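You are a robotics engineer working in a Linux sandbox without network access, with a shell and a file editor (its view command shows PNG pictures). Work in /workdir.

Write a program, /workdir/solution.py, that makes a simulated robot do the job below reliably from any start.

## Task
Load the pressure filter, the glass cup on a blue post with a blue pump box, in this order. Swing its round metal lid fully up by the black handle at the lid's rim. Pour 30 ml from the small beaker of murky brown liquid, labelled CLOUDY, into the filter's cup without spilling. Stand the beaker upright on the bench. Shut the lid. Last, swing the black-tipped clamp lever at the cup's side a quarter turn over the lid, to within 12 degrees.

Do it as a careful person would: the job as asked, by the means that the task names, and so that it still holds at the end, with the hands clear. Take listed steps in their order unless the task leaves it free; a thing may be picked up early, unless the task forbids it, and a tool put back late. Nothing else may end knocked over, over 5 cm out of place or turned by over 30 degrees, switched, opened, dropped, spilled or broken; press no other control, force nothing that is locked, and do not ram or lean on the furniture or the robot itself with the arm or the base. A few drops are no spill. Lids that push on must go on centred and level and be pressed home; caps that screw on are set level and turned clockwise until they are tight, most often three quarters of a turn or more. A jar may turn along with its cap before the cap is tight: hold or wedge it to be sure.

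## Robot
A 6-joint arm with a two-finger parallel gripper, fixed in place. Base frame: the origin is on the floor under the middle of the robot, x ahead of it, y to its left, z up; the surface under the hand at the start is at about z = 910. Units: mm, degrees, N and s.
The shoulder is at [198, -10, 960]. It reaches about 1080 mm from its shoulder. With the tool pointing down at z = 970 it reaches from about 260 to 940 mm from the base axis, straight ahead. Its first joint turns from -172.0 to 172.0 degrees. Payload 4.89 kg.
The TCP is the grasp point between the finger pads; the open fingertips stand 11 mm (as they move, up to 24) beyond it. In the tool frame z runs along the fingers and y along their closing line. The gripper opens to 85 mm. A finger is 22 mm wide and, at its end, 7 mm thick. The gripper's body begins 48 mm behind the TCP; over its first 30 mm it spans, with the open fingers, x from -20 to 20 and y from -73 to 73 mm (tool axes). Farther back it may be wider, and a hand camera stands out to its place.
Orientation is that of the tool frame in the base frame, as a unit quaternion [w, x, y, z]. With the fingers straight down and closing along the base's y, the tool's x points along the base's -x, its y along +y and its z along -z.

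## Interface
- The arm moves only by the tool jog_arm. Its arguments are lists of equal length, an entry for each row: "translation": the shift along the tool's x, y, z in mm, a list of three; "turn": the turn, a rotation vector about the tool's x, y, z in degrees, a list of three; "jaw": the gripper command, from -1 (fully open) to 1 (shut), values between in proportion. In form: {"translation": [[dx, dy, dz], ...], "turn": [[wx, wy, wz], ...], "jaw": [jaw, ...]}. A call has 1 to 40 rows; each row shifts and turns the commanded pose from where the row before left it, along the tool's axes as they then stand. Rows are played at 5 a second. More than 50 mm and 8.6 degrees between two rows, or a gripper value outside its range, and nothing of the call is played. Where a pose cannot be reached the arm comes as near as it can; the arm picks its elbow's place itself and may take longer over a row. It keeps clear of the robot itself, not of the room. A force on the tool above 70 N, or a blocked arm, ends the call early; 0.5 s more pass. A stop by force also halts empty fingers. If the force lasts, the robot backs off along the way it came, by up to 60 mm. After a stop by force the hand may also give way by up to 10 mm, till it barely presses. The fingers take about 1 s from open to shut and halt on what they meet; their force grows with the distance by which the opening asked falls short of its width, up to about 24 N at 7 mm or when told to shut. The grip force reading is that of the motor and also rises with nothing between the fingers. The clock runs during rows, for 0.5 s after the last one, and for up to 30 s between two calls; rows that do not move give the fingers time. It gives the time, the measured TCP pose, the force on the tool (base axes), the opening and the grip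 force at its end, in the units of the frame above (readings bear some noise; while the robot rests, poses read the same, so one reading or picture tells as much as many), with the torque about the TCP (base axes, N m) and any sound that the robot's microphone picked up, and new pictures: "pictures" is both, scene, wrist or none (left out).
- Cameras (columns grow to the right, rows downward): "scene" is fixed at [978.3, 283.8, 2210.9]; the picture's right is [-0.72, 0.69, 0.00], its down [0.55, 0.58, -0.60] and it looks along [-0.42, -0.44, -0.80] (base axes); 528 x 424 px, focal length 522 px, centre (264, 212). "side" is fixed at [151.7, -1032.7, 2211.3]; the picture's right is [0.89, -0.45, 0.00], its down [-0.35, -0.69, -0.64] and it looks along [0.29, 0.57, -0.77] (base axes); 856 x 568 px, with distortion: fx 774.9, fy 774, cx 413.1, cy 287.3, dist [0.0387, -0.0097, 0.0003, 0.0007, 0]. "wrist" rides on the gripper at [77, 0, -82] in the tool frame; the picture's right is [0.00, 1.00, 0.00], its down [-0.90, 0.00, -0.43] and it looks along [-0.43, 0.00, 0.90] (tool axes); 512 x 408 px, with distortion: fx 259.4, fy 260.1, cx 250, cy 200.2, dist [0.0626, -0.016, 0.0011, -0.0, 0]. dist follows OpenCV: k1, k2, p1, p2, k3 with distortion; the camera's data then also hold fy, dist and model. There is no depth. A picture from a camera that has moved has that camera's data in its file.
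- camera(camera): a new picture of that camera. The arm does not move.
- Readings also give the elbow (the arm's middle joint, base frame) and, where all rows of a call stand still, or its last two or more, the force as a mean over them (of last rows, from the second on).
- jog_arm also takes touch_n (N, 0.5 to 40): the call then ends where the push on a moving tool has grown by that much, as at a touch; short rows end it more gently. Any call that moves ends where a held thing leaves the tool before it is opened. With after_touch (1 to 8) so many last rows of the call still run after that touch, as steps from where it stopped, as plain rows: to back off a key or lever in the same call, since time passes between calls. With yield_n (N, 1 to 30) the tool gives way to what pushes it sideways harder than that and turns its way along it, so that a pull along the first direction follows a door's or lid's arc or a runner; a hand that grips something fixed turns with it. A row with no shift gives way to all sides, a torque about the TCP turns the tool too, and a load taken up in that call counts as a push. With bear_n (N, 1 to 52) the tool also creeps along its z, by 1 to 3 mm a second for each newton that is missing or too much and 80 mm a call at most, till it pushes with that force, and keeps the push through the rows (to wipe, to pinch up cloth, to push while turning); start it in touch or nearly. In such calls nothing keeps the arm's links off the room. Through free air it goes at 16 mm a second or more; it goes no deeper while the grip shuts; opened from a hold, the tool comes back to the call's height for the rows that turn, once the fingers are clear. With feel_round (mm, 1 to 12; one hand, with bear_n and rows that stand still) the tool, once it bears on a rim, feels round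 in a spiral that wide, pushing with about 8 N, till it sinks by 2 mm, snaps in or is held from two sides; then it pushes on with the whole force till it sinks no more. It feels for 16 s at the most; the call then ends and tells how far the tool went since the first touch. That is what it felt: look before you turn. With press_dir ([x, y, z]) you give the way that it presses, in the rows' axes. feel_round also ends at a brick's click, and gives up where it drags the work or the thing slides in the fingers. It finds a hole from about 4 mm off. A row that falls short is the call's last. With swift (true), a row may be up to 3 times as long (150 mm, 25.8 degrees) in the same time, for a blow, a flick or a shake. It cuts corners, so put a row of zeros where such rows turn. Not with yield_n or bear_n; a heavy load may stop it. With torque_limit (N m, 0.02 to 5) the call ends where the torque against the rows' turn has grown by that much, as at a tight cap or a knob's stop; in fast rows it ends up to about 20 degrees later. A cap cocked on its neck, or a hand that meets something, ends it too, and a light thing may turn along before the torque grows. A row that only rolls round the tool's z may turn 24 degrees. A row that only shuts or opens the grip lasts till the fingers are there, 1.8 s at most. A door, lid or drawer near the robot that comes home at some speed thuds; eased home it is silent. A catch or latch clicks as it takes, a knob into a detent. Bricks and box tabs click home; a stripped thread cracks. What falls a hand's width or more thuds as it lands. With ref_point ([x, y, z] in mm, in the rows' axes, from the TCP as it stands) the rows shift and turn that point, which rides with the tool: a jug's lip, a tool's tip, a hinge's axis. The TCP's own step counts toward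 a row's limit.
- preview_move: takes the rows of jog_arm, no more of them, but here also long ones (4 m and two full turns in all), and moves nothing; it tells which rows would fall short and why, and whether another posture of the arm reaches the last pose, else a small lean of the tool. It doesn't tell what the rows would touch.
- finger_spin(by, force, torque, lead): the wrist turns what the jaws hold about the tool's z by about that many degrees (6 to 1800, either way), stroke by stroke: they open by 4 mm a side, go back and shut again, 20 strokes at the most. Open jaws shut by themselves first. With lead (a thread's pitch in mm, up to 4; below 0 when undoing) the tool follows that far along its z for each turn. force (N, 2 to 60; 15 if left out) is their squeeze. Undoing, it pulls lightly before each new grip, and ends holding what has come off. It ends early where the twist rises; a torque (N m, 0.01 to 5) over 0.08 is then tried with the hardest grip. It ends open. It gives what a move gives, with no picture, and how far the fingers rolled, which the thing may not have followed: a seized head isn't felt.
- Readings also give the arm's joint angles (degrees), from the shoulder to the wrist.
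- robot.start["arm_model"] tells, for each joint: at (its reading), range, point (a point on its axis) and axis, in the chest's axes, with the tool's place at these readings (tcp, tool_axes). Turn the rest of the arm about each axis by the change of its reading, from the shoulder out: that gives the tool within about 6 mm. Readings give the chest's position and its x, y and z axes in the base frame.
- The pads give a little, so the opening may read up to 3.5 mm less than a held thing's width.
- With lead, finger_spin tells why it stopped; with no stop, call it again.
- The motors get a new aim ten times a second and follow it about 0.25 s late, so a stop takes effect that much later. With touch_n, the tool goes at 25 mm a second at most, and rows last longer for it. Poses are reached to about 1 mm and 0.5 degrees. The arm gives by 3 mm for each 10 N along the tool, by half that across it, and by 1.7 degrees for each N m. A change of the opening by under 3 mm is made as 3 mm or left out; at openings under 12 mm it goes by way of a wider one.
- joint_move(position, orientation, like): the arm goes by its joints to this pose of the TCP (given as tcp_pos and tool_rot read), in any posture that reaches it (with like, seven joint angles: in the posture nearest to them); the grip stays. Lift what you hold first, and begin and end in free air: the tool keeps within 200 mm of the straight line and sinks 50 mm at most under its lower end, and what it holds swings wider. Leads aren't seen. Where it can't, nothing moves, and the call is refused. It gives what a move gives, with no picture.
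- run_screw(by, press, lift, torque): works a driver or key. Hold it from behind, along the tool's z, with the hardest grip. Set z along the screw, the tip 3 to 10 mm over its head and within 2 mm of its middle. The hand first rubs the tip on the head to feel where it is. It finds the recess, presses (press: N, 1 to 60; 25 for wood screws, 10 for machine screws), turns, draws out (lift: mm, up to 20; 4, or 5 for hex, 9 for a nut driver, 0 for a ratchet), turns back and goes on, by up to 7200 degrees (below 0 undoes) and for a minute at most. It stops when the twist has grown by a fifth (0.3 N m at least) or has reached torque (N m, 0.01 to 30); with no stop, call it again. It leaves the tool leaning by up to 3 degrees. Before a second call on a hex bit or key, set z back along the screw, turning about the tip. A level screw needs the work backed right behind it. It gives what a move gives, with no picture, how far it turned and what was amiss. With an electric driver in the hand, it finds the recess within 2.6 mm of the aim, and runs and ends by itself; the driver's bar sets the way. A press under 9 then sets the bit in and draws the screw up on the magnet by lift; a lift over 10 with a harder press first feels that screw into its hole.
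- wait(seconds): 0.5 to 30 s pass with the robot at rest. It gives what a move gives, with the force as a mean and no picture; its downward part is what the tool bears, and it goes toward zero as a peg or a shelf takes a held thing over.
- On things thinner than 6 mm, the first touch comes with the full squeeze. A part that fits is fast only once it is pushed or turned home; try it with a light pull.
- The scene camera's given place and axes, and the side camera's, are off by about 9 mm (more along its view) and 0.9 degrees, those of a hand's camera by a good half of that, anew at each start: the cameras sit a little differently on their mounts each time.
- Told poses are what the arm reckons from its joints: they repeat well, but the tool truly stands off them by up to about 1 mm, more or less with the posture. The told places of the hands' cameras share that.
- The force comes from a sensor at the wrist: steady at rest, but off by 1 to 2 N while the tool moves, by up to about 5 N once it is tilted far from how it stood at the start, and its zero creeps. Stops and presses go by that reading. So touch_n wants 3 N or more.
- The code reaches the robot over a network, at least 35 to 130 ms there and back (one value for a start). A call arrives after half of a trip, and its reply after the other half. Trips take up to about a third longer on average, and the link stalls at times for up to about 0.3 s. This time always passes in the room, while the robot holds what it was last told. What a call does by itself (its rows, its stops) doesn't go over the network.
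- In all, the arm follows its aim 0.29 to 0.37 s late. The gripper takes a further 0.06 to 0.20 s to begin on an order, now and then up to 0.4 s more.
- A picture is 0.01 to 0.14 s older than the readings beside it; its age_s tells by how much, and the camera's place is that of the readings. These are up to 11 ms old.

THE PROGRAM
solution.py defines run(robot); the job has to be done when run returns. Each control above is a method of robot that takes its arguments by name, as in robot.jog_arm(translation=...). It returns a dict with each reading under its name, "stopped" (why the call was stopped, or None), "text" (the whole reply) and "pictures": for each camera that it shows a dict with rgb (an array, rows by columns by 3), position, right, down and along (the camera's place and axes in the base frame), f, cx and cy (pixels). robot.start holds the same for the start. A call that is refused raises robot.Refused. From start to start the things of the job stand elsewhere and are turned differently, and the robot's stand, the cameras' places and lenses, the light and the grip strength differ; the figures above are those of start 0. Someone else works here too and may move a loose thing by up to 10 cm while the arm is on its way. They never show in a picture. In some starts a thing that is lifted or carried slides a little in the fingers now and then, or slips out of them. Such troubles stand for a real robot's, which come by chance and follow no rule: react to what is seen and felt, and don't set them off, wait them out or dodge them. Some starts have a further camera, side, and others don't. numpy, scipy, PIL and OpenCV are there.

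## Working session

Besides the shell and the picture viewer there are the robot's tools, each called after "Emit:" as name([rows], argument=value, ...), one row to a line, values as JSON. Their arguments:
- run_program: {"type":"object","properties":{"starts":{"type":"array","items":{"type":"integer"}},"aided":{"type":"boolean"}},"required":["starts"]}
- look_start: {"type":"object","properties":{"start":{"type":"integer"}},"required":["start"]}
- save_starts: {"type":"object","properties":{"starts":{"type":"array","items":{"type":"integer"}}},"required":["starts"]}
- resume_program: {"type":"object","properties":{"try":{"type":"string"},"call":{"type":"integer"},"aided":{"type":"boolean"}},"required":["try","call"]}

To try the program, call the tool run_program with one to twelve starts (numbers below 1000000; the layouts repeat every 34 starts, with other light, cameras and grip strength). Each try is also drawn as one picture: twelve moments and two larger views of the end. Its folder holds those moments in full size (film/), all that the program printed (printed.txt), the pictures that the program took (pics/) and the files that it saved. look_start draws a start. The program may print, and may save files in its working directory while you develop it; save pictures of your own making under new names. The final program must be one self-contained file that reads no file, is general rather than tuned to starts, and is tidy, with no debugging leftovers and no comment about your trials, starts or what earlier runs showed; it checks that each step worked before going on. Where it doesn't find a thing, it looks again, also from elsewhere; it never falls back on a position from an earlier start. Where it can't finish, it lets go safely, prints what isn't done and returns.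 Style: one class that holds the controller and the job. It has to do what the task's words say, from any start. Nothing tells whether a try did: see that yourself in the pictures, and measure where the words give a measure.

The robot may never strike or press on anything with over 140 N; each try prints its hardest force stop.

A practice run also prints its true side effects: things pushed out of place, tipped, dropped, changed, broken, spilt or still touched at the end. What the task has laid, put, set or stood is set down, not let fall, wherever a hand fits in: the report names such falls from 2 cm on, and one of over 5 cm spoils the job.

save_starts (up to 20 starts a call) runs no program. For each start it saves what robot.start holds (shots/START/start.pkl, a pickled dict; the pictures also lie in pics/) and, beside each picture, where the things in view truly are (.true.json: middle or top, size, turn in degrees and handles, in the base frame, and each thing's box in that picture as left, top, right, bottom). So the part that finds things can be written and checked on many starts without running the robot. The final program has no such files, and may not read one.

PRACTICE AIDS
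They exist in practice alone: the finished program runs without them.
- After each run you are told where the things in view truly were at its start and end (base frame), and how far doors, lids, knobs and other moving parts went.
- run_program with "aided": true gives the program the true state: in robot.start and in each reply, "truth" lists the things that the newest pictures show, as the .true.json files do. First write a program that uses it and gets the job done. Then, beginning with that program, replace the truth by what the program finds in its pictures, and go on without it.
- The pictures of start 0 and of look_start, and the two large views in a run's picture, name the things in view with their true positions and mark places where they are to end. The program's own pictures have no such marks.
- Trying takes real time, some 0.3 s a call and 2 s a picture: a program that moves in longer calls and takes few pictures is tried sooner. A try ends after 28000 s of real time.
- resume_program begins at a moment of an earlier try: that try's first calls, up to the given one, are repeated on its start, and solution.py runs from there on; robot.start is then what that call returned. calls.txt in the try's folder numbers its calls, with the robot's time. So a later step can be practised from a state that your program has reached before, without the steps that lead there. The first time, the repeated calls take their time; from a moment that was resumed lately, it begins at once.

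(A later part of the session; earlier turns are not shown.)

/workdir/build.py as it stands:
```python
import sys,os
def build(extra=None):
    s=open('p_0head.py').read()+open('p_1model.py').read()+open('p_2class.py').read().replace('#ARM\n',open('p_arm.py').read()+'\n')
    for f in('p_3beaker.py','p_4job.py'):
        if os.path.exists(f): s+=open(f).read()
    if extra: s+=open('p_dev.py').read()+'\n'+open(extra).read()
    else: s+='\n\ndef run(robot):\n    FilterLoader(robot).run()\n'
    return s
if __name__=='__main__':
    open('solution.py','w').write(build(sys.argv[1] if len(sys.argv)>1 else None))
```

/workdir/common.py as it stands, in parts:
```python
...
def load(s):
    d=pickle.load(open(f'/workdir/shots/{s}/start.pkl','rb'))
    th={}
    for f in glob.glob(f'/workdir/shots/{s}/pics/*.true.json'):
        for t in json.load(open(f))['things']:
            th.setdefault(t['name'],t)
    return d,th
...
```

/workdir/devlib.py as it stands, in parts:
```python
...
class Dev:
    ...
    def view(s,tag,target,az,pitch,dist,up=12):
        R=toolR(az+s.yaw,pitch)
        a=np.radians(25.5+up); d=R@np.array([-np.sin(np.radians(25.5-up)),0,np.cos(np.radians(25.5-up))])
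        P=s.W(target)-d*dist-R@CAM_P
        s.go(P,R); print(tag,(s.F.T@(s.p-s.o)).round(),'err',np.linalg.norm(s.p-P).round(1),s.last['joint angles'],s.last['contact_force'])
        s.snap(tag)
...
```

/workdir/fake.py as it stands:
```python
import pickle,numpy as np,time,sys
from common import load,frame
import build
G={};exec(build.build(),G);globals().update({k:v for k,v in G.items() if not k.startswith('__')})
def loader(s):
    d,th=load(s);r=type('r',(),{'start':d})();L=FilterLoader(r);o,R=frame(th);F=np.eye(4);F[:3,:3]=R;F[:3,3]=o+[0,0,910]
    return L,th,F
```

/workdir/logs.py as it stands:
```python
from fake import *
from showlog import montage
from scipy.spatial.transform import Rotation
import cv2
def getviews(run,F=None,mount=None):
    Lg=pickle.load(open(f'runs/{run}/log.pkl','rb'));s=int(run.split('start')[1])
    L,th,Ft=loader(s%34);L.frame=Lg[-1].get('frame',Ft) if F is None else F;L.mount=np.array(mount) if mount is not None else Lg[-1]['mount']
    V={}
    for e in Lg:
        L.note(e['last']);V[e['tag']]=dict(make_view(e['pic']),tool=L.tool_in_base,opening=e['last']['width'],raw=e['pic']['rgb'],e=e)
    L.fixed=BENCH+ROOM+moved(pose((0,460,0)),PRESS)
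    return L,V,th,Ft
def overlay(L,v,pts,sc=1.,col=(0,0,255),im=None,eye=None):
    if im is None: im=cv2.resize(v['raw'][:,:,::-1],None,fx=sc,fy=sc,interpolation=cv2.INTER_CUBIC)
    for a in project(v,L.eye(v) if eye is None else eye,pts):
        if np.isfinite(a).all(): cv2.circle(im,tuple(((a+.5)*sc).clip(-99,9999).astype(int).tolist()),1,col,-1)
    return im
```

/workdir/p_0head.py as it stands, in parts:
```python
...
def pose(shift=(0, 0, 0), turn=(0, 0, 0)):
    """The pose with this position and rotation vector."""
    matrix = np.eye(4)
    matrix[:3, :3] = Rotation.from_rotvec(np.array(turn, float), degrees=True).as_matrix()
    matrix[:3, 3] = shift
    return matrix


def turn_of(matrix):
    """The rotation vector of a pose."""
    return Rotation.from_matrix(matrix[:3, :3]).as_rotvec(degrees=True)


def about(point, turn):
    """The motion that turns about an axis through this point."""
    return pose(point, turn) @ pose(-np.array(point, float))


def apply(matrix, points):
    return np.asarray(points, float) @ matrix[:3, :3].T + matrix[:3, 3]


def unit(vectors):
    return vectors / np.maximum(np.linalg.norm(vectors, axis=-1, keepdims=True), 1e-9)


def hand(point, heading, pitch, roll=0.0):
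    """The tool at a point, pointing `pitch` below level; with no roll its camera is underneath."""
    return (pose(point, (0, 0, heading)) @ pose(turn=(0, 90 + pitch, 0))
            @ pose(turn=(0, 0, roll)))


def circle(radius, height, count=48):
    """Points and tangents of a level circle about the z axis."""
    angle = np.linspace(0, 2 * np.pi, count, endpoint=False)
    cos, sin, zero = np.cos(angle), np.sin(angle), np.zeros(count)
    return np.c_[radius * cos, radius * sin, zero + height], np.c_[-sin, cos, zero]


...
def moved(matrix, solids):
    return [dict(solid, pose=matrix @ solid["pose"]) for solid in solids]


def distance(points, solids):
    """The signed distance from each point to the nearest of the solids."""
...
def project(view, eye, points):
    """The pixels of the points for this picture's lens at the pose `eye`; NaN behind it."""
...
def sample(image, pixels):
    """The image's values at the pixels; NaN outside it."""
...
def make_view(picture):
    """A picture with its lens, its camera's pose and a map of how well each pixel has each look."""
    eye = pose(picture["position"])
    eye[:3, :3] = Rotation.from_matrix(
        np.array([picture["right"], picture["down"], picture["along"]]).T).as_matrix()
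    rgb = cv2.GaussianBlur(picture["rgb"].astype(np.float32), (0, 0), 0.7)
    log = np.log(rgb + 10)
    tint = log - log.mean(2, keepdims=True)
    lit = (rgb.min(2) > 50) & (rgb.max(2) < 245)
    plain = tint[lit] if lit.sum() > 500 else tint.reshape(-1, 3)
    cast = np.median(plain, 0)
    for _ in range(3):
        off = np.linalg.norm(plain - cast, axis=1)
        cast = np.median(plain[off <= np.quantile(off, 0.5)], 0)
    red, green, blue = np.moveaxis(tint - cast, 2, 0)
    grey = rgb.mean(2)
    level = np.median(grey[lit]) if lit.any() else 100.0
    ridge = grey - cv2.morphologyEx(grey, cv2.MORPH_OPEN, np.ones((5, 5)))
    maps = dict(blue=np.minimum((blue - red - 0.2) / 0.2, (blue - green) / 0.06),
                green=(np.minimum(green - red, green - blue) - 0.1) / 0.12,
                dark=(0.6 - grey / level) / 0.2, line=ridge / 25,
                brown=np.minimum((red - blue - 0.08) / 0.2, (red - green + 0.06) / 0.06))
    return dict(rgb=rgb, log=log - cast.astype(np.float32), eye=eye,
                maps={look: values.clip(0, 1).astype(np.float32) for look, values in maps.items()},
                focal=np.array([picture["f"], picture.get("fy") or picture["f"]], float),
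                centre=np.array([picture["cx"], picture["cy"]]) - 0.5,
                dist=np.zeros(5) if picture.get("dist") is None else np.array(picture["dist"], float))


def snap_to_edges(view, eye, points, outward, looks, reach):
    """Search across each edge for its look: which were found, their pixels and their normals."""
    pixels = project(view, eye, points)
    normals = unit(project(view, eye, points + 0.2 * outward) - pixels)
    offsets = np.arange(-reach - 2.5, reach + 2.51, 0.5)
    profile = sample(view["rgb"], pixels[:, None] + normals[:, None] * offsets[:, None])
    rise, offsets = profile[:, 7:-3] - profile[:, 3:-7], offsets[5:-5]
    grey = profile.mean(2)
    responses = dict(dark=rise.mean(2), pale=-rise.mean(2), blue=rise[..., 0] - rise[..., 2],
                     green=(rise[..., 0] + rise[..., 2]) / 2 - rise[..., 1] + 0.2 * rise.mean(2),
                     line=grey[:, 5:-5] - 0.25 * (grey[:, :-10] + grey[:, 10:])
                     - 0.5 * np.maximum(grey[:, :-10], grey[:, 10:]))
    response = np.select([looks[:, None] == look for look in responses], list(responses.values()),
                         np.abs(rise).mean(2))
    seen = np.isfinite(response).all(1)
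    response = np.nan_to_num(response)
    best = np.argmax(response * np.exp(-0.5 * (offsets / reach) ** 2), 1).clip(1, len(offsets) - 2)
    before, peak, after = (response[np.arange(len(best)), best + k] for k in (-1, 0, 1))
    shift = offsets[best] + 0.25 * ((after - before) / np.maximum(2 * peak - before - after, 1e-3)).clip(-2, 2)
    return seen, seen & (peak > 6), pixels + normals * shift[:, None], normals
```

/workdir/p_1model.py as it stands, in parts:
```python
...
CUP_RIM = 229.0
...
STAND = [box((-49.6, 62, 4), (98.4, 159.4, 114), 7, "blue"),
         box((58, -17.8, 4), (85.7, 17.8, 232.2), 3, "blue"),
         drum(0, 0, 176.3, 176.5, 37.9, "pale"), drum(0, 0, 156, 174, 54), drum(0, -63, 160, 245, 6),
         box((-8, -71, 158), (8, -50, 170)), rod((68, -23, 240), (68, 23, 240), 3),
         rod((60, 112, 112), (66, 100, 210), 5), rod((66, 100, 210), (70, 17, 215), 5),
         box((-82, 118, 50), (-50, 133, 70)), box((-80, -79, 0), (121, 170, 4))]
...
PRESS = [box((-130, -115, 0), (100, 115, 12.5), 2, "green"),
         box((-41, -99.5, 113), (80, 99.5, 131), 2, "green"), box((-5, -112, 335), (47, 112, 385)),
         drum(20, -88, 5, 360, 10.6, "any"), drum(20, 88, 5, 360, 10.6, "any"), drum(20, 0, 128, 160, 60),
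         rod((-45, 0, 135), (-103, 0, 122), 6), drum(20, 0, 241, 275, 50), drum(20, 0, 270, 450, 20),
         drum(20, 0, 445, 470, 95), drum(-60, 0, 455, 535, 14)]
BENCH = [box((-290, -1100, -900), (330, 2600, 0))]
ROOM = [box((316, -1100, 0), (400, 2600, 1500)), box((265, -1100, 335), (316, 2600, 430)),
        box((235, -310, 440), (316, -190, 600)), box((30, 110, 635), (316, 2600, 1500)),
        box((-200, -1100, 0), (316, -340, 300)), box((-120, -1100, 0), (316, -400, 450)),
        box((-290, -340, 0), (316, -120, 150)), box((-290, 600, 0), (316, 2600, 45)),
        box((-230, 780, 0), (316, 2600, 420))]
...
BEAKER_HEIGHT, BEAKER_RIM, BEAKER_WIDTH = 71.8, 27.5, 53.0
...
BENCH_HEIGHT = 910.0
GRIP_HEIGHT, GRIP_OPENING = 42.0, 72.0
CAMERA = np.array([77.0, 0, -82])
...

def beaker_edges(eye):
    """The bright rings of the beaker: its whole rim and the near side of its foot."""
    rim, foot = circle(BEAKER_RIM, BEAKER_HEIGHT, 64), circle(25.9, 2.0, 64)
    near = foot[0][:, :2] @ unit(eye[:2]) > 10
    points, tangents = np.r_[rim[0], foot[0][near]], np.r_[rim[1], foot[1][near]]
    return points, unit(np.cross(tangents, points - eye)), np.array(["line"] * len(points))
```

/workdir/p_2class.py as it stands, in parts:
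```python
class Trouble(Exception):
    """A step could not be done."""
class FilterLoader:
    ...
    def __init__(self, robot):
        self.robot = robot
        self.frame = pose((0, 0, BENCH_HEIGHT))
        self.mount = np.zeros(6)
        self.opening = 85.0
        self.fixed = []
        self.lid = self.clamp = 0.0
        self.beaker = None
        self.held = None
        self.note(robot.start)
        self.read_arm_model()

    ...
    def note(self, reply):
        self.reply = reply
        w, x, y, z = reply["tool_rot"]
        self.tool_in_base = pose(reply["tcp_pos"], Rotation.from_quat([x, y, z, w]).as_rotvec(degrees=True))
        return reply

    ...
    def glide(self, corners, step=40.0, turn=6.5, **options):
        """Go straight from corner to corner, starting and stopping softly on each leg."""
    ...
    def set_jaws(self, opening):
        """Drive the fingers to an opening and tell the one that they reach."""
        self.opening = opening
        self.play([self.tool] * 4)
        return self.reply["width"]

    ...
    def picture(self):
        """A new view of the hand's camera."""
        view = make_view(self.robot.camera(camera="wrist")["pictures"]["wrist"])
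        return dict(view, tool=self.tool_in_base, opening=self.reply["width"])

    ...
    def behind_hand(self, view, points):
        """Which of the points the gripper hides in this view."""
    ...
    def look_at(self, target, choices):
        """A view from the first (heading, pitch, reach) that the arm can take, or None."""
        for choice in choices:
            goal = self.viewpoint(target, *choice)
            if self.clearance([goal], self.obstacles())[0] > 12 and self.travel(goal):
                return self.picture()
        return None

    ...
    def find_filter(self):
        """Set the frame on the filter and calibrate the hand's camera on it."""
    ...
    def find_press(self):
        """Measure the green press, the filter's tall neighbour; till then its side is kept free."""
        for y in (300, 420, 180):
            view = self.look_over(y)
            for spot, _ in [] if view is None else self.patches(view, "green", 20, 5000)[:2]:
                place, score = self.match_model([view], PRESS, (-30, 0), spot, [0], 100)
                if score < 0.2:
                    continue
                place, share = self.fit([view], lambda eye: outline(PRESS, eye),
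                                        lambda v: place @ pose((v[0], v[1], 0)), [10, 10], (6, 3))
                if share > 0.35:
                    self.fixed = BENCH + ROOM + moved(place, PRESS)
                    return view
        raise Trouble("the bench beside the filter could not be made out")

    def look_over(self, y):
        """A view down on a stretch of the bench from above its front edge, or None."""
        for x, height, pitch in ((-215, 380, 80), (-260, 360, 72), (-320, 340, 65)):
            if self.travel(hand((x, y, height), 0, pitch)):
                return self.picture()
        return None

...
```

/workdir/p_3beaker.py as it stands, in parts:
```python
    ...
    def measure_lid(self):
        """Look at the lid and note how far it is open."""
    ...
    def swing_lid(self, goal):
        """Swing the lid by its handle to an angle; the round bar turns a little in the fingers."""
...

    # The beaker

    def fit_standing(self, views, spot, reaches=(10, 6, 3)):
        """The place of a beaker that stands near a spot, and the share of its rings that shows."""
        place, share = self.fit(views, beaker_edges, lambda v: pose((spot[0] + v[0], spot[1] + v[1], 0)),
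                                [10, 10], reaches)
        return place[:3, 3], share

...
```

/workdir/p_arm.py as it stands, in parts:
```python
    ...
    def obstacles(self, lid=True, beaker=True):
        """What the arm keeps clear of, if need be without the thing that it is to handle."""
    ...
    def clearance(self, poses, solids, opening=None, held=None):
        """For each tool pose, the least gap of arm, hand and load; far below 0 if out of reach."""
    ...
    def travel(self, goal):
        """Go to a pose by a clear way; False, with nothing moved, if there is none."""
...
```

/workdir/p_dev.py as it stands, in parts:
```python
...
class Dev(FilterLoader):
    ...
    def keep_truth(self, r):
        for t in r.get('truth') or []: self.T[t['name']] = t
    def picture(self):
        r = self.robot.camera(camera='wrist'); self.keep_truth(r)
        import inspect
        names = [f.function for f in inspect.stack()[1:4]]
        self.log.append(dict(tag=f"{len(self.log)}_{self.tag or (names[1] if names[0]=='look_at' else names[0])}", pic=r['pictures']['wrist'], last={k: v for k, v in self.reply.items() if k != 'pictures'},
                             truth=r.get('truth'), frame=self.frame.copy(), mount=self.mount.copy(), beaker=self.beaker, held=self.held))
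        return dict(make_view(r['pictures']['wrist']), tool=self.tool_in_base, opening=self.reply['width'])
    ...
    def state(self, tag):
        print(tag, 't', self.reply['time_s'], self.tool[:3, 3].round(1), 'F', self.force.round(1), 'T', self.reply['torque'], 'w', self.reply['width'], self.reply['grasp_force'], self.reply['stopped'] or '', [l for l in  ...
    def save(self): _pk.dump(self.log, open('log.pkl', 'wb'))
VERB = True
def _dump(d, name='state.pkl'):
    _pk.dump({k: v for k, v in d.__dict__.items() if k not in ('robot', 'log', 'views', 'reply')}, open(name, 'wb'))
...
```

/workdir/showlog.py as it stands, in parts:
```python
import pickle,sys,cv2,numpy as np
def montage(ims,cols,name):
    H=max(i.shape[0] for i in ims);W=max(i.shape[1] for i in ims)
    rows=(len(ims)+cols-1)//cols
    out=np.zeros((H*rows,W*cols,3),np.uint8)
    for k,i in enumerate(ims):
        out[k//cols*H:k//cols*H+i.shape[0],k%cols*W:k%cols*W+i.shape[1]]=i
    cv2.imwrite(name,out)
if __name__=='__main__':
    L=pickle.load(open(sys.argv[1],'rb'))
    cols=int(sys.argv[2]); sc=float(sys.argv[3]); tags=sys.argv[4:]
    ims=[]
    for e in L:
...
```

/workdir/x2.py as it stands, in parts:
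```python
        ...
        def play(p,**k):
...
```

View /workdir/v/m.png

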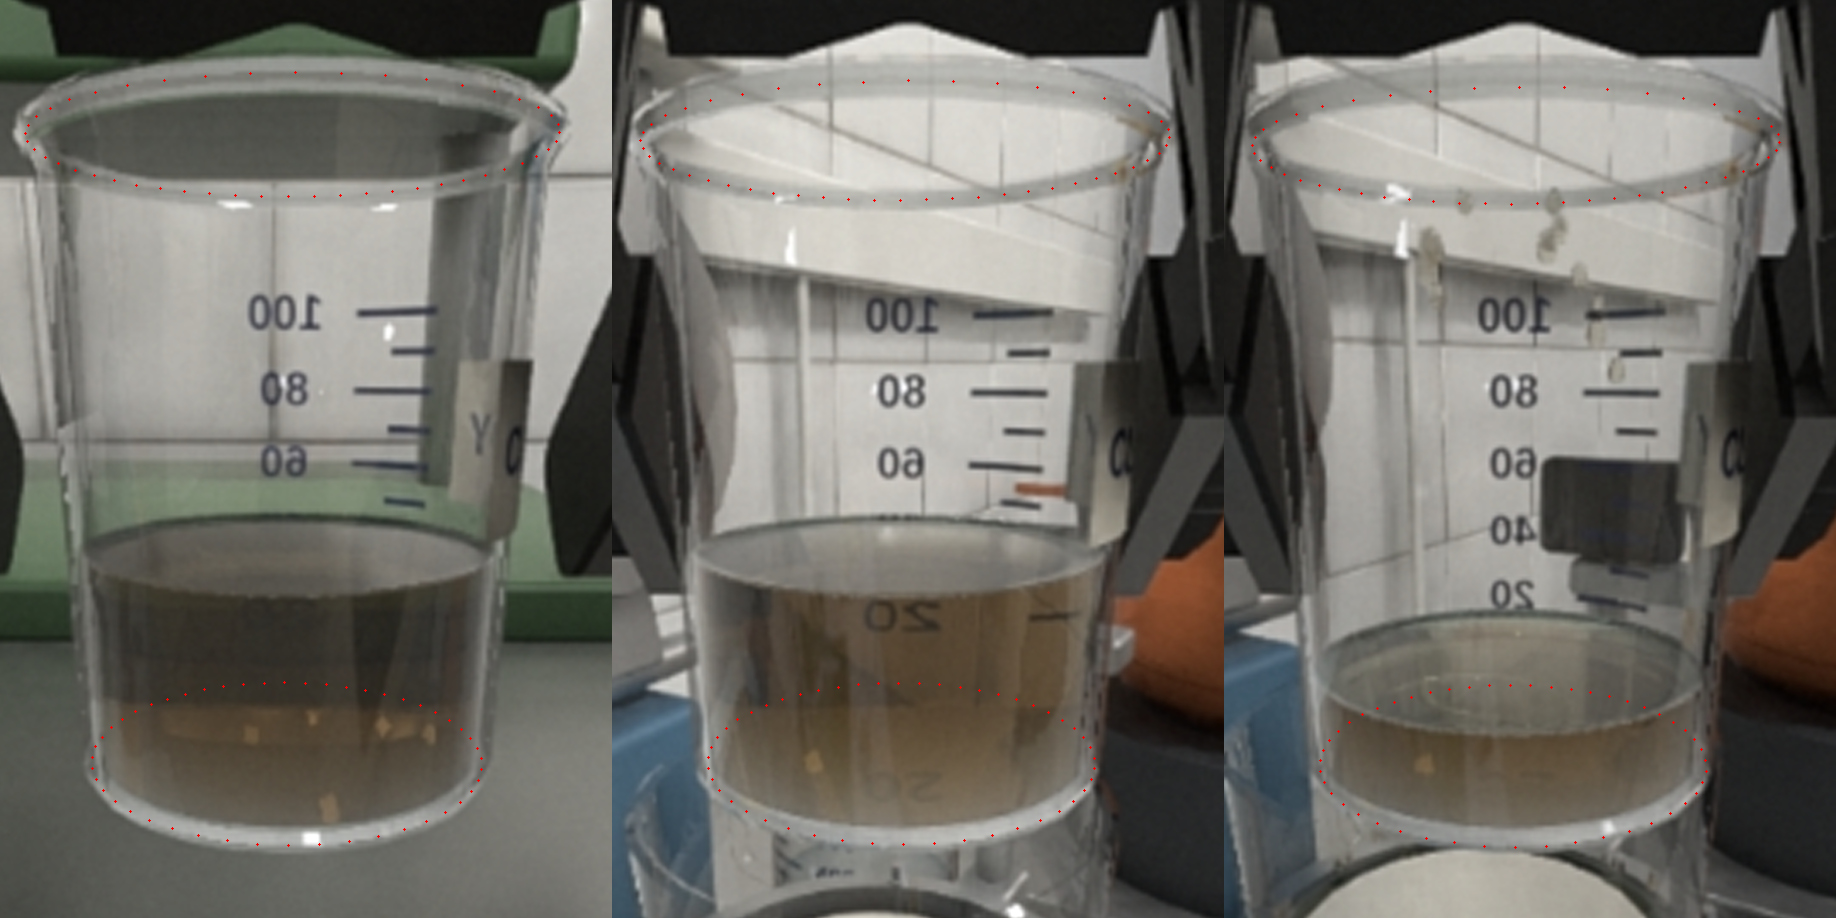

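```bash
cd /workdir && python3 - <<'EOF'
import pickle,cv2
from showlog import montage
ims=[]
for r,tags in (('004_start4',None),('004_start16',None),('005_start1',['5_look_over','0_survey'])):
    L=pickle.load(open(f'runs/{r}/log.pkl','rb'));print([e['tag'] for e in L])
    for e in (L[5:7] if tags is None else [e for e in L if e['tag'] in tags]):
        ims.append(cv2.resize(e['pic']['rgb'][:300,:,::-1],None,fx=1.2,fy=1.2,interpolation=cv2.INTER_CUBIC))
montage(ims,3,'v/m.png')
print(L[-1]['last'].keys())
EOF
```

```text
['0_survey', '1_calibrate', '2_calibrate', '3_calibrate', '4_calibrate', '5_look_over']
['0_survey', '1_calibrate', '2_calibrate', '3_calibrate', '4_calibrate', '5_look_over', '6_near', '7_near']
['0_survey', '1_calibrate', '2_calibrate', '3_calibrate', '4_calibrate', '5_look_over', '6_measure_lid', '7_measure_clamp', '8_measure_lid', '9_pre', '10_at', '11_shut', '12_up']
dict_keys(['stopped', 'text', 'time_s', 'tcp_pos', 'tool_rot', 'contact_force', 'torque', 'width', 'grasp_force', 'joint angles', 'elbow', "joints allow a turn about the tool's z of", 'chest position', 'chest axes', 'truth'])
```

View /workdir/v/m.png

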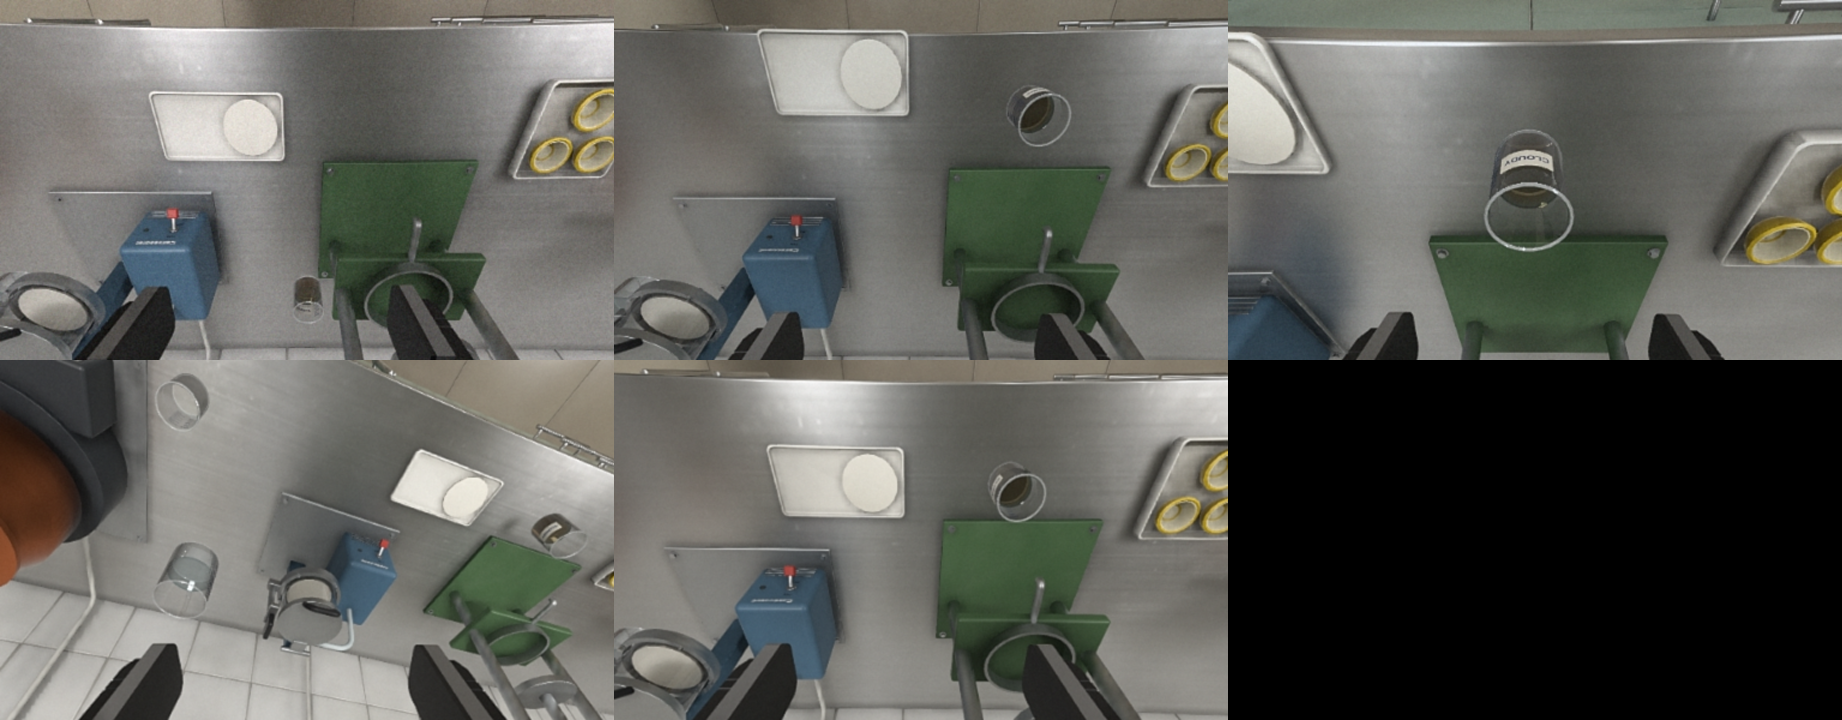

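```bash
cd /workdir && python3 - <<'EOF'
import re
s=open('p_0head.py').read()
old=s[s.index('def snap_to_edges'):]
new='''def band_contrast(grey):
    """How much a pale or dark band stands out; the last axis holds five samples across it."""
    middle, sides = grey[..., 1:4].mean(-1), grey[..., ::4]
    return np.abs(middle - sides.mean(-1)) - 0.35 * np.abs(sides[..., 0] - sides[..., 1])


def across_band(half_width):
    """Where those samples lie, in pixels from the middle of a band."""
    return half_width[..., None] * np.array([-1, -0.6, 0, 0.6, 1]) + np.array([-1.7, 0, 0, 0, 1.7])


def snap_to_edges(view, eye, points, outward, looks, reach):
    """Search across each edge for its look: which are in view and found, their pixels and normals."""
    pixels = project(view, eye, points)
    per_mm = (project(view, eye, points + 0.2 * outward) - pixels) / 0.2
    normals, offsets = unit(per_mm), np.arange(-reach, reach + 0.01, 0.5)

    def profile(image, taps):
        along = offsets[:, None] + taps[..., None, :]
        return sample(image, pixels[:, None, None] + normals[:, None, None] * along[..., None])

    if np.all(looks == "ring"):
        response = band_contrast(profile(view["grey"], across_band(1.1 * np.linalg.norm(per_mm, axis=1))))
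    else:
        rise = np.diff(profile(view["rgb"], np.array([-1.0, 1.0])), axis=2)[:, :, 0]
        responses = dict(dark=rise.mean(2), pale=-rise.mean(2), blue=rise[..., 0] - rise[..., 2],
                         green=(rise[..., 0] + rise[..., 2]) / 2 - rise[..., 1] + 0.2 * rise.mean(2))
        response = np.select([looks[:, None] == look for look in responses], list(responses.values()),
                             np.abs(rise).mean(2))
    seen = np.isfinite(response).all(1)
    response = np.nan_to_num(response)
    best = np.argmax(response * np.exp(-0.5 * (offsets / reach) ** 2), 1).clip(1, len(offsets) - 2)
    before, peak, after = (response[np.arange(len(best)), best + k] for k in (-1, 0, 1))
    bend = np.maximum(2 * peak - before - after, 1e-3)
    shift = offsets[best] + 0.25 * ((after - before) / bend).clip(-2, 2)
    return seen, seen & (peak > 6), pixels + normals * shift[:, None], normals
'''
s=s.replace(old,new)
s=s.replace('''    ridge = grey - cv2.morphologyEx(grey, cv2.MORPH_OPEN, np.ones((5, 5)))
''','').replace(" line=ridge / 25,","").replace("return dict(rgb=rgb, log=","return dict(rgb=rgb, grey=grey, log=")
open('p_0head.py','w').write(s)
s=open('p_1model.py').read()
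old=s[s.index('def beaker_edges'):]
new='''def beaker_rings(count):
    """Points and tangents of the beaker's rim and foot, which show as pale or grey bands."""
    rim, foot = circle(BEAKER_RIM, BEAKER_HEIGHT, count), circle(25.9, 2.0, count)
    return np.r_[rim[0], foot[0]], np.r_[rim[1], foot[1]]


def rings_in_sight(points, eye):
    """The whole rim can be seen, but only the near side of the foot."""
    return (points[:, 2] > 10) | (unit(eye[..., :2]) @ points[:, :2].T > 10)


def beaker_edges(eye):
    points, tangents = beaker_rings(64)
    shown = rings_in_sight(points, eye)
    return points[shown], unit(np.cross(tangents, points - eye))[shown], np.full(shown.sum(), "ring")
'''
open('p_1model.py','w').write(s.replace(old,new))
EOF
cat > t9.py <<'EOF'
from logs import *
def beaker_scores(self, view, places):
    eye = self.eye(view)
    points, tangents = beaker_rings(24)
    turns, shifts = places[:, :3, :3].transpose(0, 2, 1), places[:, None, :3, 3]
    shown = rings_in_sight(points, (np.linalg.inv(places) @ eye)[:, :3, 3])
    points = points @ turns + shifts
    pixels = project(view, eye, points)
    per_mm = project(view, eye, points + unit(np.cross(tangents @ turns, points - eye[:3, 3]))) - pixels
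    taps = across_band(1.1 * np.linalg.norm(per_mm, axis=-1))
    contrast = band_contrast(sample(view["grey"], pixels[:, :, None] + unit(per_mm)[:, :, None] * taps[..., None]))
    shown &= ~self.behind_hand(view, points)
    rings = (np.nan_to_num(contrast / 12).clip(0, 1) * shown).sum(1) / np.maximum(shown.sum(1), 24)
    inside = np.r_[circle(12, 8, 6)[0], circle(12, 16, 6)[0]] @ turns + shifts
    return rings, np.nan_to_num(sample(view["maps"]["brown"], project(view, eye, inside))).mean(1)
for run,tags in (('004_start4',['5_look_over','0_survey']),('004_start16',['5_look_over','0_survey','6_near','7_near']),('005_start1',['5_look_over','0_survey','9_pre','10_at'])):
    L,V,th,F=getviews(run)
    B=[apply(np.linalg.inv(F),t['centre']) for t in V[tags[0]]['e']['truth'] if t['name']=='small beaker'];print(run,np.round(B))
    for tag in tags:
        v=V[tag];t=time.time()
        spots=np.array([(x,y,0.) for x in np.arange(-280,290,4) for y in np.arange(-330,800,4)])
        br=sample(cv2.blur(v['maps']['brown'],(7,7)),project(v,L.eye(v),spots+[0,0,12]))
        spots=spots[br>0.2];spots=(spots[:,None]+np.array([(a,b,0) for a in(-1,1) for b in (-1,1)])).reshape(-1,3)
        P=np.tile(np.eye(4),(len(spots),1,1));P[:,:3,3]=spots
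        r,b=beaker_scores(L,v,P);sc=r*np.minimum(b+.3,1);out=[]
        for k in range(3):
            i=sc.argmax();p,sh=L.fit_standing([v],spots[i],(4,2.5));out.append(f"{spots[i,:2]} r{r[i]:.2f} b{b[i]:.2f} fit {p[:2].round(1)} {sh:.2f}");sc[np.linalg.norm(spots-spots[i],axis=1)<40]=0
        print(tag,len(spots),round(time.time()-t,1),' | '.join(out))
EOF
python3 t9.py
```

```text
004_start4 [[128. 325.  36.]]
5_look_over 3076 0.2 [127. 325.] r0.56 b0.64 fit [127.9 325.5] 0.70 | [-157.  677.] r0.51 b0.59 fit [-155.6  677.1] 0.41 | [-133.  737.] r0.36 b0.63 fit [-129.1  736.7] 0.64
0_survey 552 0.1 [127. 325.] r0.69 b0.50 fit [127.7 325.2] 0.78 | [-53. 119.] r0.38 b0.30 fit [-54.2 116. ] 0.39 | [-61. 117.] r0.23 b0.22 fit [-55.4 116.3] 0.27
004_start16 [[-211.  442.   36.]]
5_look_over 1880 0.1 [-211.  443.] r0.91 b0.46 fit [-210.9  442.3] 0.92 | [-157.  665.] r0.39 b0.67 fit [-157.5  665.4] 0.42 | [-117.  665.] r0.34 b0.50 fit [-118.3  664.9] 0.30
0_survey 3212 0.1 [-127.  673.] r0.38 b0.84 fit [-123.3  673.2] 0.34 | [-209.  437.] r0.39 b0.35 fit [-211.5  438.8] 0.61 | [-159.  647.] r0.30 b0.53 fit [-159.5  644.1] 0.43
6_near 1656 0.1 [-115.  693.] r0.33 b0.57 fit [-115.8  692.7] 0.37 | [-193.  441.] r0.35 b0.36 fit [-193.1  441.9] 0.30 | [-147.  667.] r0.22 b0.90 fit [-148.2  668.7] 0.17
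7_near 4696 0.2 [-193.  685.] r0.39 b1.00 fit [-191.6  685. ] 0.33 | [-105.  777.] r0.33 b0.74 fit [-105.   778.3] 0.28 | [-143.  793.] r0.29 b0.77 fit [-143.   793.5] 0.37
005_start1 [[-181.  430.   36.]]
5_look_over 2288 0.1 [-181.  431.] r0.91 b0.44 fit [-180.7  430.6] 0.94 | [-149.  665.] r0.50 b0.86 fit [-150.9  664.7] 0.47 | [-51.  99.] r0.34 b0.40 fit [-53.7 100.2] 0.33
0_survey 768 0.1 [-59. 145.] r0.30 b0.34 fit [-58.3 148.8] 0.22 | [-185.  405.] r0.35 b0.21 fit [-185.8  404.5] 0.32 | [-127.  649.] r0.23 b0.40 fit [-128.3  647.9] 0.82
9_pre 548 0.1 [-179.  431.] r0.72 b0.51 fit [-179.6  430. ] 0.70 | [-135.  413.] r0.25 b0.19 fit [-137.6  414.1] 0.20 | [-213.  421.] r0.21 b0.23 fit [-210.7  420.1] 0.19
10_at 712 0.1 [-179.  431.] r0.60 b0.50 fit [-179.7  429.9] 0.64 | [-221.  427.] r0.19 b0.23 fit [-222.4  425.3] 0.15 | [-139.  441.] r0.16 b0.25 fit [-136.9  442.3] 0.14
```

```bash
cd /workdir && cat > t10.py <<'EOF'
from logs import *
for run,tags,b in (('004_start4',['5_look_over','0_survey'],(128,325)),('004_start16',['5_look_over','0_survey','6_near','7_near'],(-211,442)),('005_start1',['5_look_over','0_survey','9_pre','10_at'],(-181,430))):
    L,V,th,F=getviews(run)
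    for tag in tags:
        v=V[tag];pts=np.r_[circle(12, 8, 6)[0], circle(12, 16, 6)[0],circle(12, 24, 6)[0]]+[*b,0]
        px=project(v,L.eye(v),pts);lg=sample(v['log'],px);c=sample(v['rgb'],px)
        out=sample(v['log'],project(v,L.eye(v),circle(45,10,12)[0]+[*b,0]))
        print(run[4:],tag,np.median(c,0).round(),'r-b',np.quantile(lg[:,0]-lg[:,2],[.25,.5,.75]).round(2),'r-g',np.quantile(lg[:,0]-lg[:,1],[.25,.5,.75]).round(2),'dark',(np.median(lg.mean(1))-np.nanmedian(out.mean(1))).round(2),'out r-b',np.nanmedian(out[:,0]-out[:,2]).round(2))
EOF
python3 t10.py
```

```text
start4 5_look_over [68. 62. 51.] r-b [0.19 0.2  0.23] r-g [0.05 0.06 0.08] dark -0.62 out r-b -0.0
start4 0_survey [66. 61. 52.] r-b [0.16 0.17 0.19] r-g [0.03 0.05 0.07] dark -0.57 out r-b 0.01
start16 5_look_over [52. 50. 46.] r-b [-0.    0.14  0.28] r-g [-0.01  0.03  0.06] dark -0.43 out r-b 0.01
start16 0_survey [59. 56. 49.] r-b [0.11 0.12 0.15] r-g [0.05 0.06 0.07] dark -0.75 out r-b -0.01
start16 6_near [98. 99. 95.] r-b [0.   0.05 0.07] r-g [-0.01  0.01  0.01] dark 0.13 out r-b 0.0
start16 7_near [151. 148. 137.] r-b [0.06 0.07 0.13] r-g [0.02 0.02 0.07] dark 0.49 out r-b 0.02
start1 5_look_over [72. 70. 63.] r-b [0.03 0.08 0.27] r-g [0.   0.02 0.07] dark -0.25 out r-b 0.01
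start1 0_survey [113. 110. 101.] r-b [0.02 0.07 0.12] r-g [0.01 0.02 0.04] dark -0.26 out r-b -0.0
start1 9_pre [64. 61. 49.] r-b [0.09 0.15 0.22] r-g [0.01 0.04 0.09] dark -0.29 out r-b 0.01
start1 10_at [54. 49. 40.] r-b [0.12 0.18 0.2 ] r-g [0.03 0.06 0.08] dark -0.48 out r-b -0.0
```

```bash
cd /workdir && python3 - <<'EOF'
s=open('p_0head.py').read()
s=s.replace("brown=np.minimum((red - blue - 0.08) / 0.2, (red - green + 0.06) / 0.06))",
"""brown=np.minimum(np.minimum(red - blue - 0.05, 0.65 - red + blue) / 0.1,
                                 np.minimum(red - green + 0.04, green - blue - 0.01) / 0.04))""")
open('p_0head.py','w').write(s)
s=open('p_3beaker.py').read()
s=s[:s.index('    # The beaker')]+'''    # Finding and holding the beaker

    def beaker_scores(self, view, places):
        """For each pose of the beaker, how well its rings show in a view and how brown it is inside."""
        eye = self.eye(view)
        points, tangents = beaker_rings(24)
        turns, shifts = places[:, :3, :3].transpose(0, 2, 1), places[:, None, :3, 3]
        shown = rings_in_sight(points, (np.linalg.inv(places) @ eye)[:, :3, 3])
        points = points @ turns + shifts
        shown &= ~self.behind_hand(view, points)
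        pixels = project(view, eye, points)
        per_mm = project(view, eye, points + unit(np.cross(tangents @ turns, points - eye[:3, 3]))) - pixels
        taps = across_band(1.1 * np.linalg.norm(per_mm, axis=-1))
        grey = sample(view["grey"], pixels[:, :, None] + unit(per_mm)[:, :, None] * taps[..., None])
        rings = np.nan_to_num(band_contrast(grey) / 12).clip(0, 1) * shown
        inside = np.concatenate([circle(14, z, 6)[0] for z in (6, 14, 22)]) @ turns + shifts
        brown = np.nan_to_num(sample(view["maps"]["brown"], project(view, eye, inside)))
        return rings.sum(1) / np.maximum(shown.sum(1), 24), brown.mean(1)

    def sightings(self, view, low, high):
        """Up to three (place, brownness) of a standing beaker in a part of the bench, likeliest first."""
        spots = np.mgrid[low[0]:high[0]:3.0, low[1]:high[1]:3.0, 0:1].reshape(3, -1).T
        spots = spots[~self.behind_hand(view, spots + (0, 0, 20))]
        spots = spots[distance(spots + (0, 0, 30), STAND + self.apparatus) > 15]
        if len(spots) == 0:
            return []
        places = np.tile(np.eye(4), (len(spots), 1, 1))
        places[:, :3, 3] = spots
        rings, brown = np.concatenate([self.beaker_scores(view, part)
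                                       for part in np.array_split(places, len(places) // 4000 + 1)], 1)
        scores, found = rings * np.minimum(0.6 + brown, 1), []
        for _ in range(3):
            best = scores.argmax()
            place, share = self.fit([view], beaker_edges, lambda v: pose(spots[best] + (v[0], v[1], 0)),
                                    [5, 5], (5, 3))
            if share > 0.5 and self.beaker_scores(view, place[None])[0][0] > 0.45:
                found.append((place[:3, 3], brown[best]))
            scores[np.linalg.norm(spots - spots[best], axis=1) < 40] = 0
        return found

    def look_at_beaker(self, spot):
        """A view of a spot on the bench from well above the beaker's height, or None."""
        return self.look_at(spot + (0, 0, 30), [(heading, pitch, reach) for reach in (260, 330, 420)
                                               for pitch in (78, 65) for heading in (0, 20, -20, 40, -40)])

    def find_beaker(self):
        """Search the bench for the beaker with the brown liquid, and make sure of it from close by."""
        for y in (300, 440, 180, 600, 0, -200):
            view = self.look_over(y)
            for spot, brown in [] if view is None else self.sightings(view, (-290, y - 450), (290, y + 450)):
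                self.beaker = spot
                close = self.look_at_beaker(spot)
                again = [] if close is None else self.sightings(close, spot - 12, spot + 12)
                if again and max(brown, again[0][1]) > 0.2:
                    self.beaker = again[0][0]
                    return
        raise Trouble("the beaker of brown liquid was not found")

    def beaker_stays(self, view, slack):
        """Whether the beaker still stands where it stood; it is followed, or lost, if it was moved."""
        before = self.beaker
        found = (self.sightings(view, before - 9, before + 9)
                 or self.sightings(view, before - 120, before + 120))
        self.beaker = found[0][0] if found else None
        return bool(found) and np.linalg.norm(self.beaker - before) < slack

    def stances(self, spot, holds):
        """The (tool pose, hold) pairs with room round the beaker as it stands at a spot, best first."""
        styles = [(heading, rank) for rank in range(len(holds)) for heading in range(-105, 106, 3)]
        poses = np.array([pose(spot, (0, 0, heading)) @ np.linalg.inv(holds[rank]) for heading, rank in styles])
        gaps = np.min([self.clearance(pose((0, 0, lift)) @ poses @ pose((0, 0, -back)),
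                                      self.obstacles(beaker=False), GRIP_OPENING)
                       for lift, back in ((0, 0), (0, 25), (0, 50), (0, APPROACH), (LIFT, 0))], 0)
        merit = [min(gap, 14) - 3 * rank - 0.04 * abs(heading) for gap, (heading, rank) in zip(gaps, styles)]
        return [(poses[k], holds[styles[k][1]]) for k in np.argsort(merit)[::-1] if gaps[k] > 3]

    def take_beaker(self):
        """Grip the beaker from the side, with the camera level with it, and lift it."""
        holds = [np.linalg.inv(hand((0, 0, GRIP_HEIGHT), 0, pitch)) for pitch in (45, 50, 55, 60, 65)]
        for _ in range(6):
            self.set_jaws(GRIP_OPENING)
            view = None if self.beaker is None else self.look_at_beaker(self.beaker)
            if view is not None:
                self.beaker_stays(view, 0)
            if self.beaker is None:
                self.find_beaker()
            grip, hold = next((stance for stance in self.stances(self.beaker, holds)[:12:3]
                               if self.travel(stance[0] @ pose((0, 0, -APPROACH)))), (None, None))
            if grip is None:
                raise Trouble("there is no room to grip the beaker")
            planned = self.beaker
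            if not self.beaker_stays(self.picture(), 4):
                continue
            grip = pose(self.beaker - planned) @ grip
            if (self.glide([grip @ pose((0, 0, -APPROACH)), grip], step=15, touch_n=10)
                    and self.beaker_stays(self.picture(), 4)
                    and abs(self.set_jaws(0) - BEAKER_WIDTH) < 4):
                self.held = hold
                self.glide([pose((0, 0, LIFT)) @ self.tool], step=12)
                return
            self.set_jaws(GRIP_OPENING)
            self.glide([self.tool @ pose((0, 0, -APPROACH))], step=20)
        raise Trouble("the beaker could not be gripped")

    def measure_hold(self, view):
        """Fit how the beaker sits in the fingers; False if it doesn't show there."""
        tool, middle = np.linalg.inv(self.frame) @ view["tool"], (0, 0, GRIP_HEIGHT)
        turned = np.array([tool @ self.held @ about(middle, (0, pitch, 0)) for pitch in range(-24, 25, 2)])
        shifts = np.array([pose((x, 0, z)) for x in np.arange(-9, 10, 1.5) for z in np.arange(-15, 15.1, 0.75)])
        rough = tool @ self.held
        for _ in range(2):
            place, share = self.fit([view], beaker_edges,
                                    lambda v: rough @ pose(v[:3]) @ about(middle, (v[3], v[4], 0)),
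                                    [3, 1.5, 3, 0.7, 3], (6, 4, 2.5))
            if share > 0.55:
                self.held = np.linalg.inv(tool) @ place
                return True
            places = (turned[:, None] @ shifts).reshape(-1, 4, 4)
            rough = places[self.beaker_scores(view, places)[0].argmax()]
        return False

    def pour_pose(self, tilt, heading, held):
        """The tool's pose that tips the beaker away from the hand, with its lip low in the cup's mouth."""
        sag = min(BEAKER_HEIGHT * np.cos(np.radians(tilt)), 36 / np.tan(np.radians(max(tilt, 1))))
        beaker = (pose((-8, 0, 0), (0, 0, heading)) @ pose((-12, 0, CUP_RIM + 13 + max(sag, 0)), (0, tilt, 0))
                  @ pose((-BEAKER_RIM, 0, -BEAKER_HEIGHT)))
        return beaker @ np.linalg.inv(held)
'''
open('p_3beaker.py','w').write(s)
s=open('p_1model.py').read()
s=s.replace("GRIP_HEIGHT, GRIP_OPENING = 42.0, 72.0","GRIP_HEIGHT, GRIP_OPENING, APPROACH, LIFT = 42.0, 72.0, 70.0, 25.0")
open('p_1model.py','w').write(s)
s=open('p_2class.py').read()
s=s.replace("        self.fixed = []\n","        self.fixed, self.apparatus = [], []\n")
s=s.replace("                    self.fixed = BENCH + ROOM + moved(place, PRESS)\n                    return view\n","                    self.apparatus = moved(place, PRESS)\n                    self.fixed = BENCH + ROOM + self.apparatus\n                    return\n")
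s=s.replace('''        view = make_view(self.robot.camera(camera="wrist")["pictures"]["wrist"])
''','''        view = make_view(self.note(self.robot.camera(camera="wrist"))["pictures"]["wrist"])
''')
open('p_2class.py','w').write(s)
s=open('p_dev.py').read()
s=s.replace("r = self.robot.camera(camera='wrist'); self.keep_truth(r)","t0 = _tm.time(); r = self.note(self.robot.camera(camera='wrist')); self.keep_truth(r); TIMES.append(_tm.time() - t0)").replace("VERB = True","VERB = False; TIMES = []")
s=s.replace("names[1] if names[0]=='look_at' else names[0]","names[1] if names[0] in ('look_at', 'look_over') else names[0]")
open('p_dev.py','w').write(s)
s=open('logs.py').read()
s=s.replace("    return L,V,th,Ft","    L.apparatus=moved(pose((0,460,0)),PRESS)\n    return L,V,th,Ft")
open('logs.py','w').write(s)
EOF
cat > t9.py <<'EOF'
from logs import *
for run,tags in (('004_start4',['5_look_over','0_survey']),('004_start16',['5_look_over','0_survey','6_near','7_near']),('005_start1',['5_look_over','0_survey','9_pre','10_at'])):
    L,V,th,F=getviews(run)
    for tag in tags:
        t=time.time();r=L.sightings(V[tag],(-290,-300),(290,750))
        print(run,tag,round(time.time()-t,1),[(p[:2].round(1).tolist(),round(b,2),L.beaker_scores(V[tag],pose(p)[None])[0].round(2)[0]) for p,b in r])
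for run,tags in (('005_start1',['11_shut','12_up']),('006_start1',['0_over','1_t50','16_back']),('007_start1',['0_a','1_back'])):
    L,V,th,F=getviews(run)
    for tag in tags:
      for off in (np.eye(4),pose((3,0,7))@about((0,0,42),(0,12,0))):
        H=np.linalg.inv(hand((0,0,42),0,45));L.held=H@off
        v=V[tag];v['tool']=v['eye']@np.linalg.inv(np.linalg.inv(V[tags[0]]['tool'])@V[tags[0]]['eye']) if 0 else v['tool']
        old=L.fit;sh=[]
        def fit(*a,**k):
            p,s=old(*a,**k);sh.append(round(s,2));return p,s
        L.fit=fit
        t=time.time();ok=L.measure_hold(v);D=np.linalg.inv(H)@L.held;del L.fit
        print(run,tag,ok,sh,(apply(D,(0,0,42))-(0,0,42)).round(1),turn_of(D).round(2),round(time.time()-t,1))
EOF
python3 t9.py
```

```text
004_start4 5_look_over 1.4 [([127.9, 325.4], np.float64(0.98), np.float64(0.57)), ([-211.9, 651.0], np.float64(0.16), np.float64(0.48))]
004_start4 0_survey 1.4 [([127.8, 325.0], np.float64(0.89), np.float64(0.72)), ([-173.8, -249.6], np.float64(0.01), np.float64(0.91))]
004_start16 5_look_over 1.6 [([-210.9, 442.3], np.float64(0.49), np.float64(0.92))]
004_start16 0_survey 1.5 []
004_start16 6_near 0.8 [([-210.4, 441.9], np.float64(0.17), np.float64(0.92))]
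004_start16 7_near 0.8 [([-210.4, 442.1], np.float64(0.42), np.float64(0.99))]
005_start1 5_look_over 1.2 [([-180.8, 430.6], np.float64(0.45), np.float64(0.92))]
005_start1 0_survey 1.3 []
005_start1 9_pre 0.6 [([-179.6, 430.0], np.float64(0.79), np.float64(0.8))]
005_start1 10_at 0.5 [([-179.8, 429.8], np.float64(0.8), np.float64(0.67))]
005_start1 11_shut True [np.float64(0.66)] [ 1.7 -0.3  0.9] [-0.11  0.3  -0.  ] 0.0
005_start1 11_shut True [np.float64(0.24), np.float64(0.62)] [ 1.9 -0.2  0.8] [-0.22  0.7   0.  ] 0.5
005_start1 12_up True [np.float64(0.73)] [1.9 0.1 1.1] [-0.43  0.84  0.  ] 0.0
005_start1 12_up True [np.float64(0.32), np.float64(0.57)] [ 1.1 -0.3  1.5] [-0.28  1.93  0.  ] 0.3
006_start1 0_over True [np.float64(0.77)] [ 1.4 -0.2  1.1] [-0.15  0.39 -0.  ] 0.0
006_start1 0_over True [np.float64(0.32), np.float64(0.76)] [ 1.4 -0.2  1.1] [-0.16  0.39 -0.  ] 0.3
006_start1 1_t50 True [np.float64(0.76)] [1.6 0.  0.7] [-0.23  0.36 -0.  ] 0.0
006_start1 1_t50 True [np.float64(0.34), np.float64(0.76)] [1.6 0.  0.7] [-0.2   0.38 -0.  ] 0.5
006_start1 16_back True [np.float64(0.73)] [ 1.6 -0.3  1.2] [0.04 0.35 0.  ] 0.0
006_start1 16_back True [np.float64(0.43), np.float64(0.72)] [ 1.6 -0.3  1.2] [-0.    0.34  0.  ] 0.3
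007_start1 0_a True [np.float64(0.77)] [ 1.6 -0.1  0.6] [-0.04  0.28  0.  ] 0.0
007_start1 0_a True [np.float64(0.27), np.float64(0.76)] [ 1.6 -0.1  0.6] [-0.05  0.28 -0.  ] 0.3
007_start1 1_back True [np.float64(0.74)] [ 1.3 -0.2  1.5] [-0.01  0.4  -0.  ] 0.0
007_start1 1_back True [np.float64(0.34), np.float64(0.73)] [ 1.3 -0.3  1.5] [ 0.07  0.4  -0.  ] 0.3
```

```bash
cd /workdir && sed -i 's/if again and max(brown, again\[0\]\[1\]) > 0.2:/if again and max(brown, again[0][1]) > 0.25:/' p_3beaker.py
cat > x4.py <<'EOF'
def run(robot):
    d=Dev(robot);t=_tm.time()
    try:
        d.find_filter();d.find_press();d.find_beaker()
        print('beaker',d.beaker.round(1),'mount',d.mount.round(1))
        d.swing_lid(100)
        print('lid',round(d.measure_lid(),1))
        d.take_beaker()
        print('took',d.beaker.round(1),np.degrees(np.arcsin(-d.tool[2,2])).round(),d.reply['width'])
        d.travel(hand((-150,120,300),0,0)@pose(turn=(0,-90,0))@pose((0,0,-42))@np.linalg.inv(d.held))
        d.tag='B0';d.measure_hold(d.picture())
        room=lambda h:d.clearance([d.pour_pose(t,h,d.held) for t in (0,20,40,60,70,80)],d.obstacles(),53,d.held).min()
        h=max(range(-120,31,5),key=room);print('heading',h,room(h).round(1));d.h=h
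        d.travel(pose((0,0,10))@d.pour_pose(0,h,d.held))
        d.tag='A0';d.measure_hold(d.picture())
        for a,b in ((0,20),(20,38)):
            d.play([d.pour_pose(t,h,d.held) for t in np.linspace(a,b,10)]+[d.pour_pose(b,h,d.held)]*3)
            d.tag=f'A{b}';d.picture()
        _dump(d)
        print('real',round(_tm.time()-t),'pics',round(sum(TIMES)),len(TIMES),[e['tag'] for e in d.log][5:])
    finally: d.save()
EOF
python3 build.py x4.py
```

```text
(no output)
```

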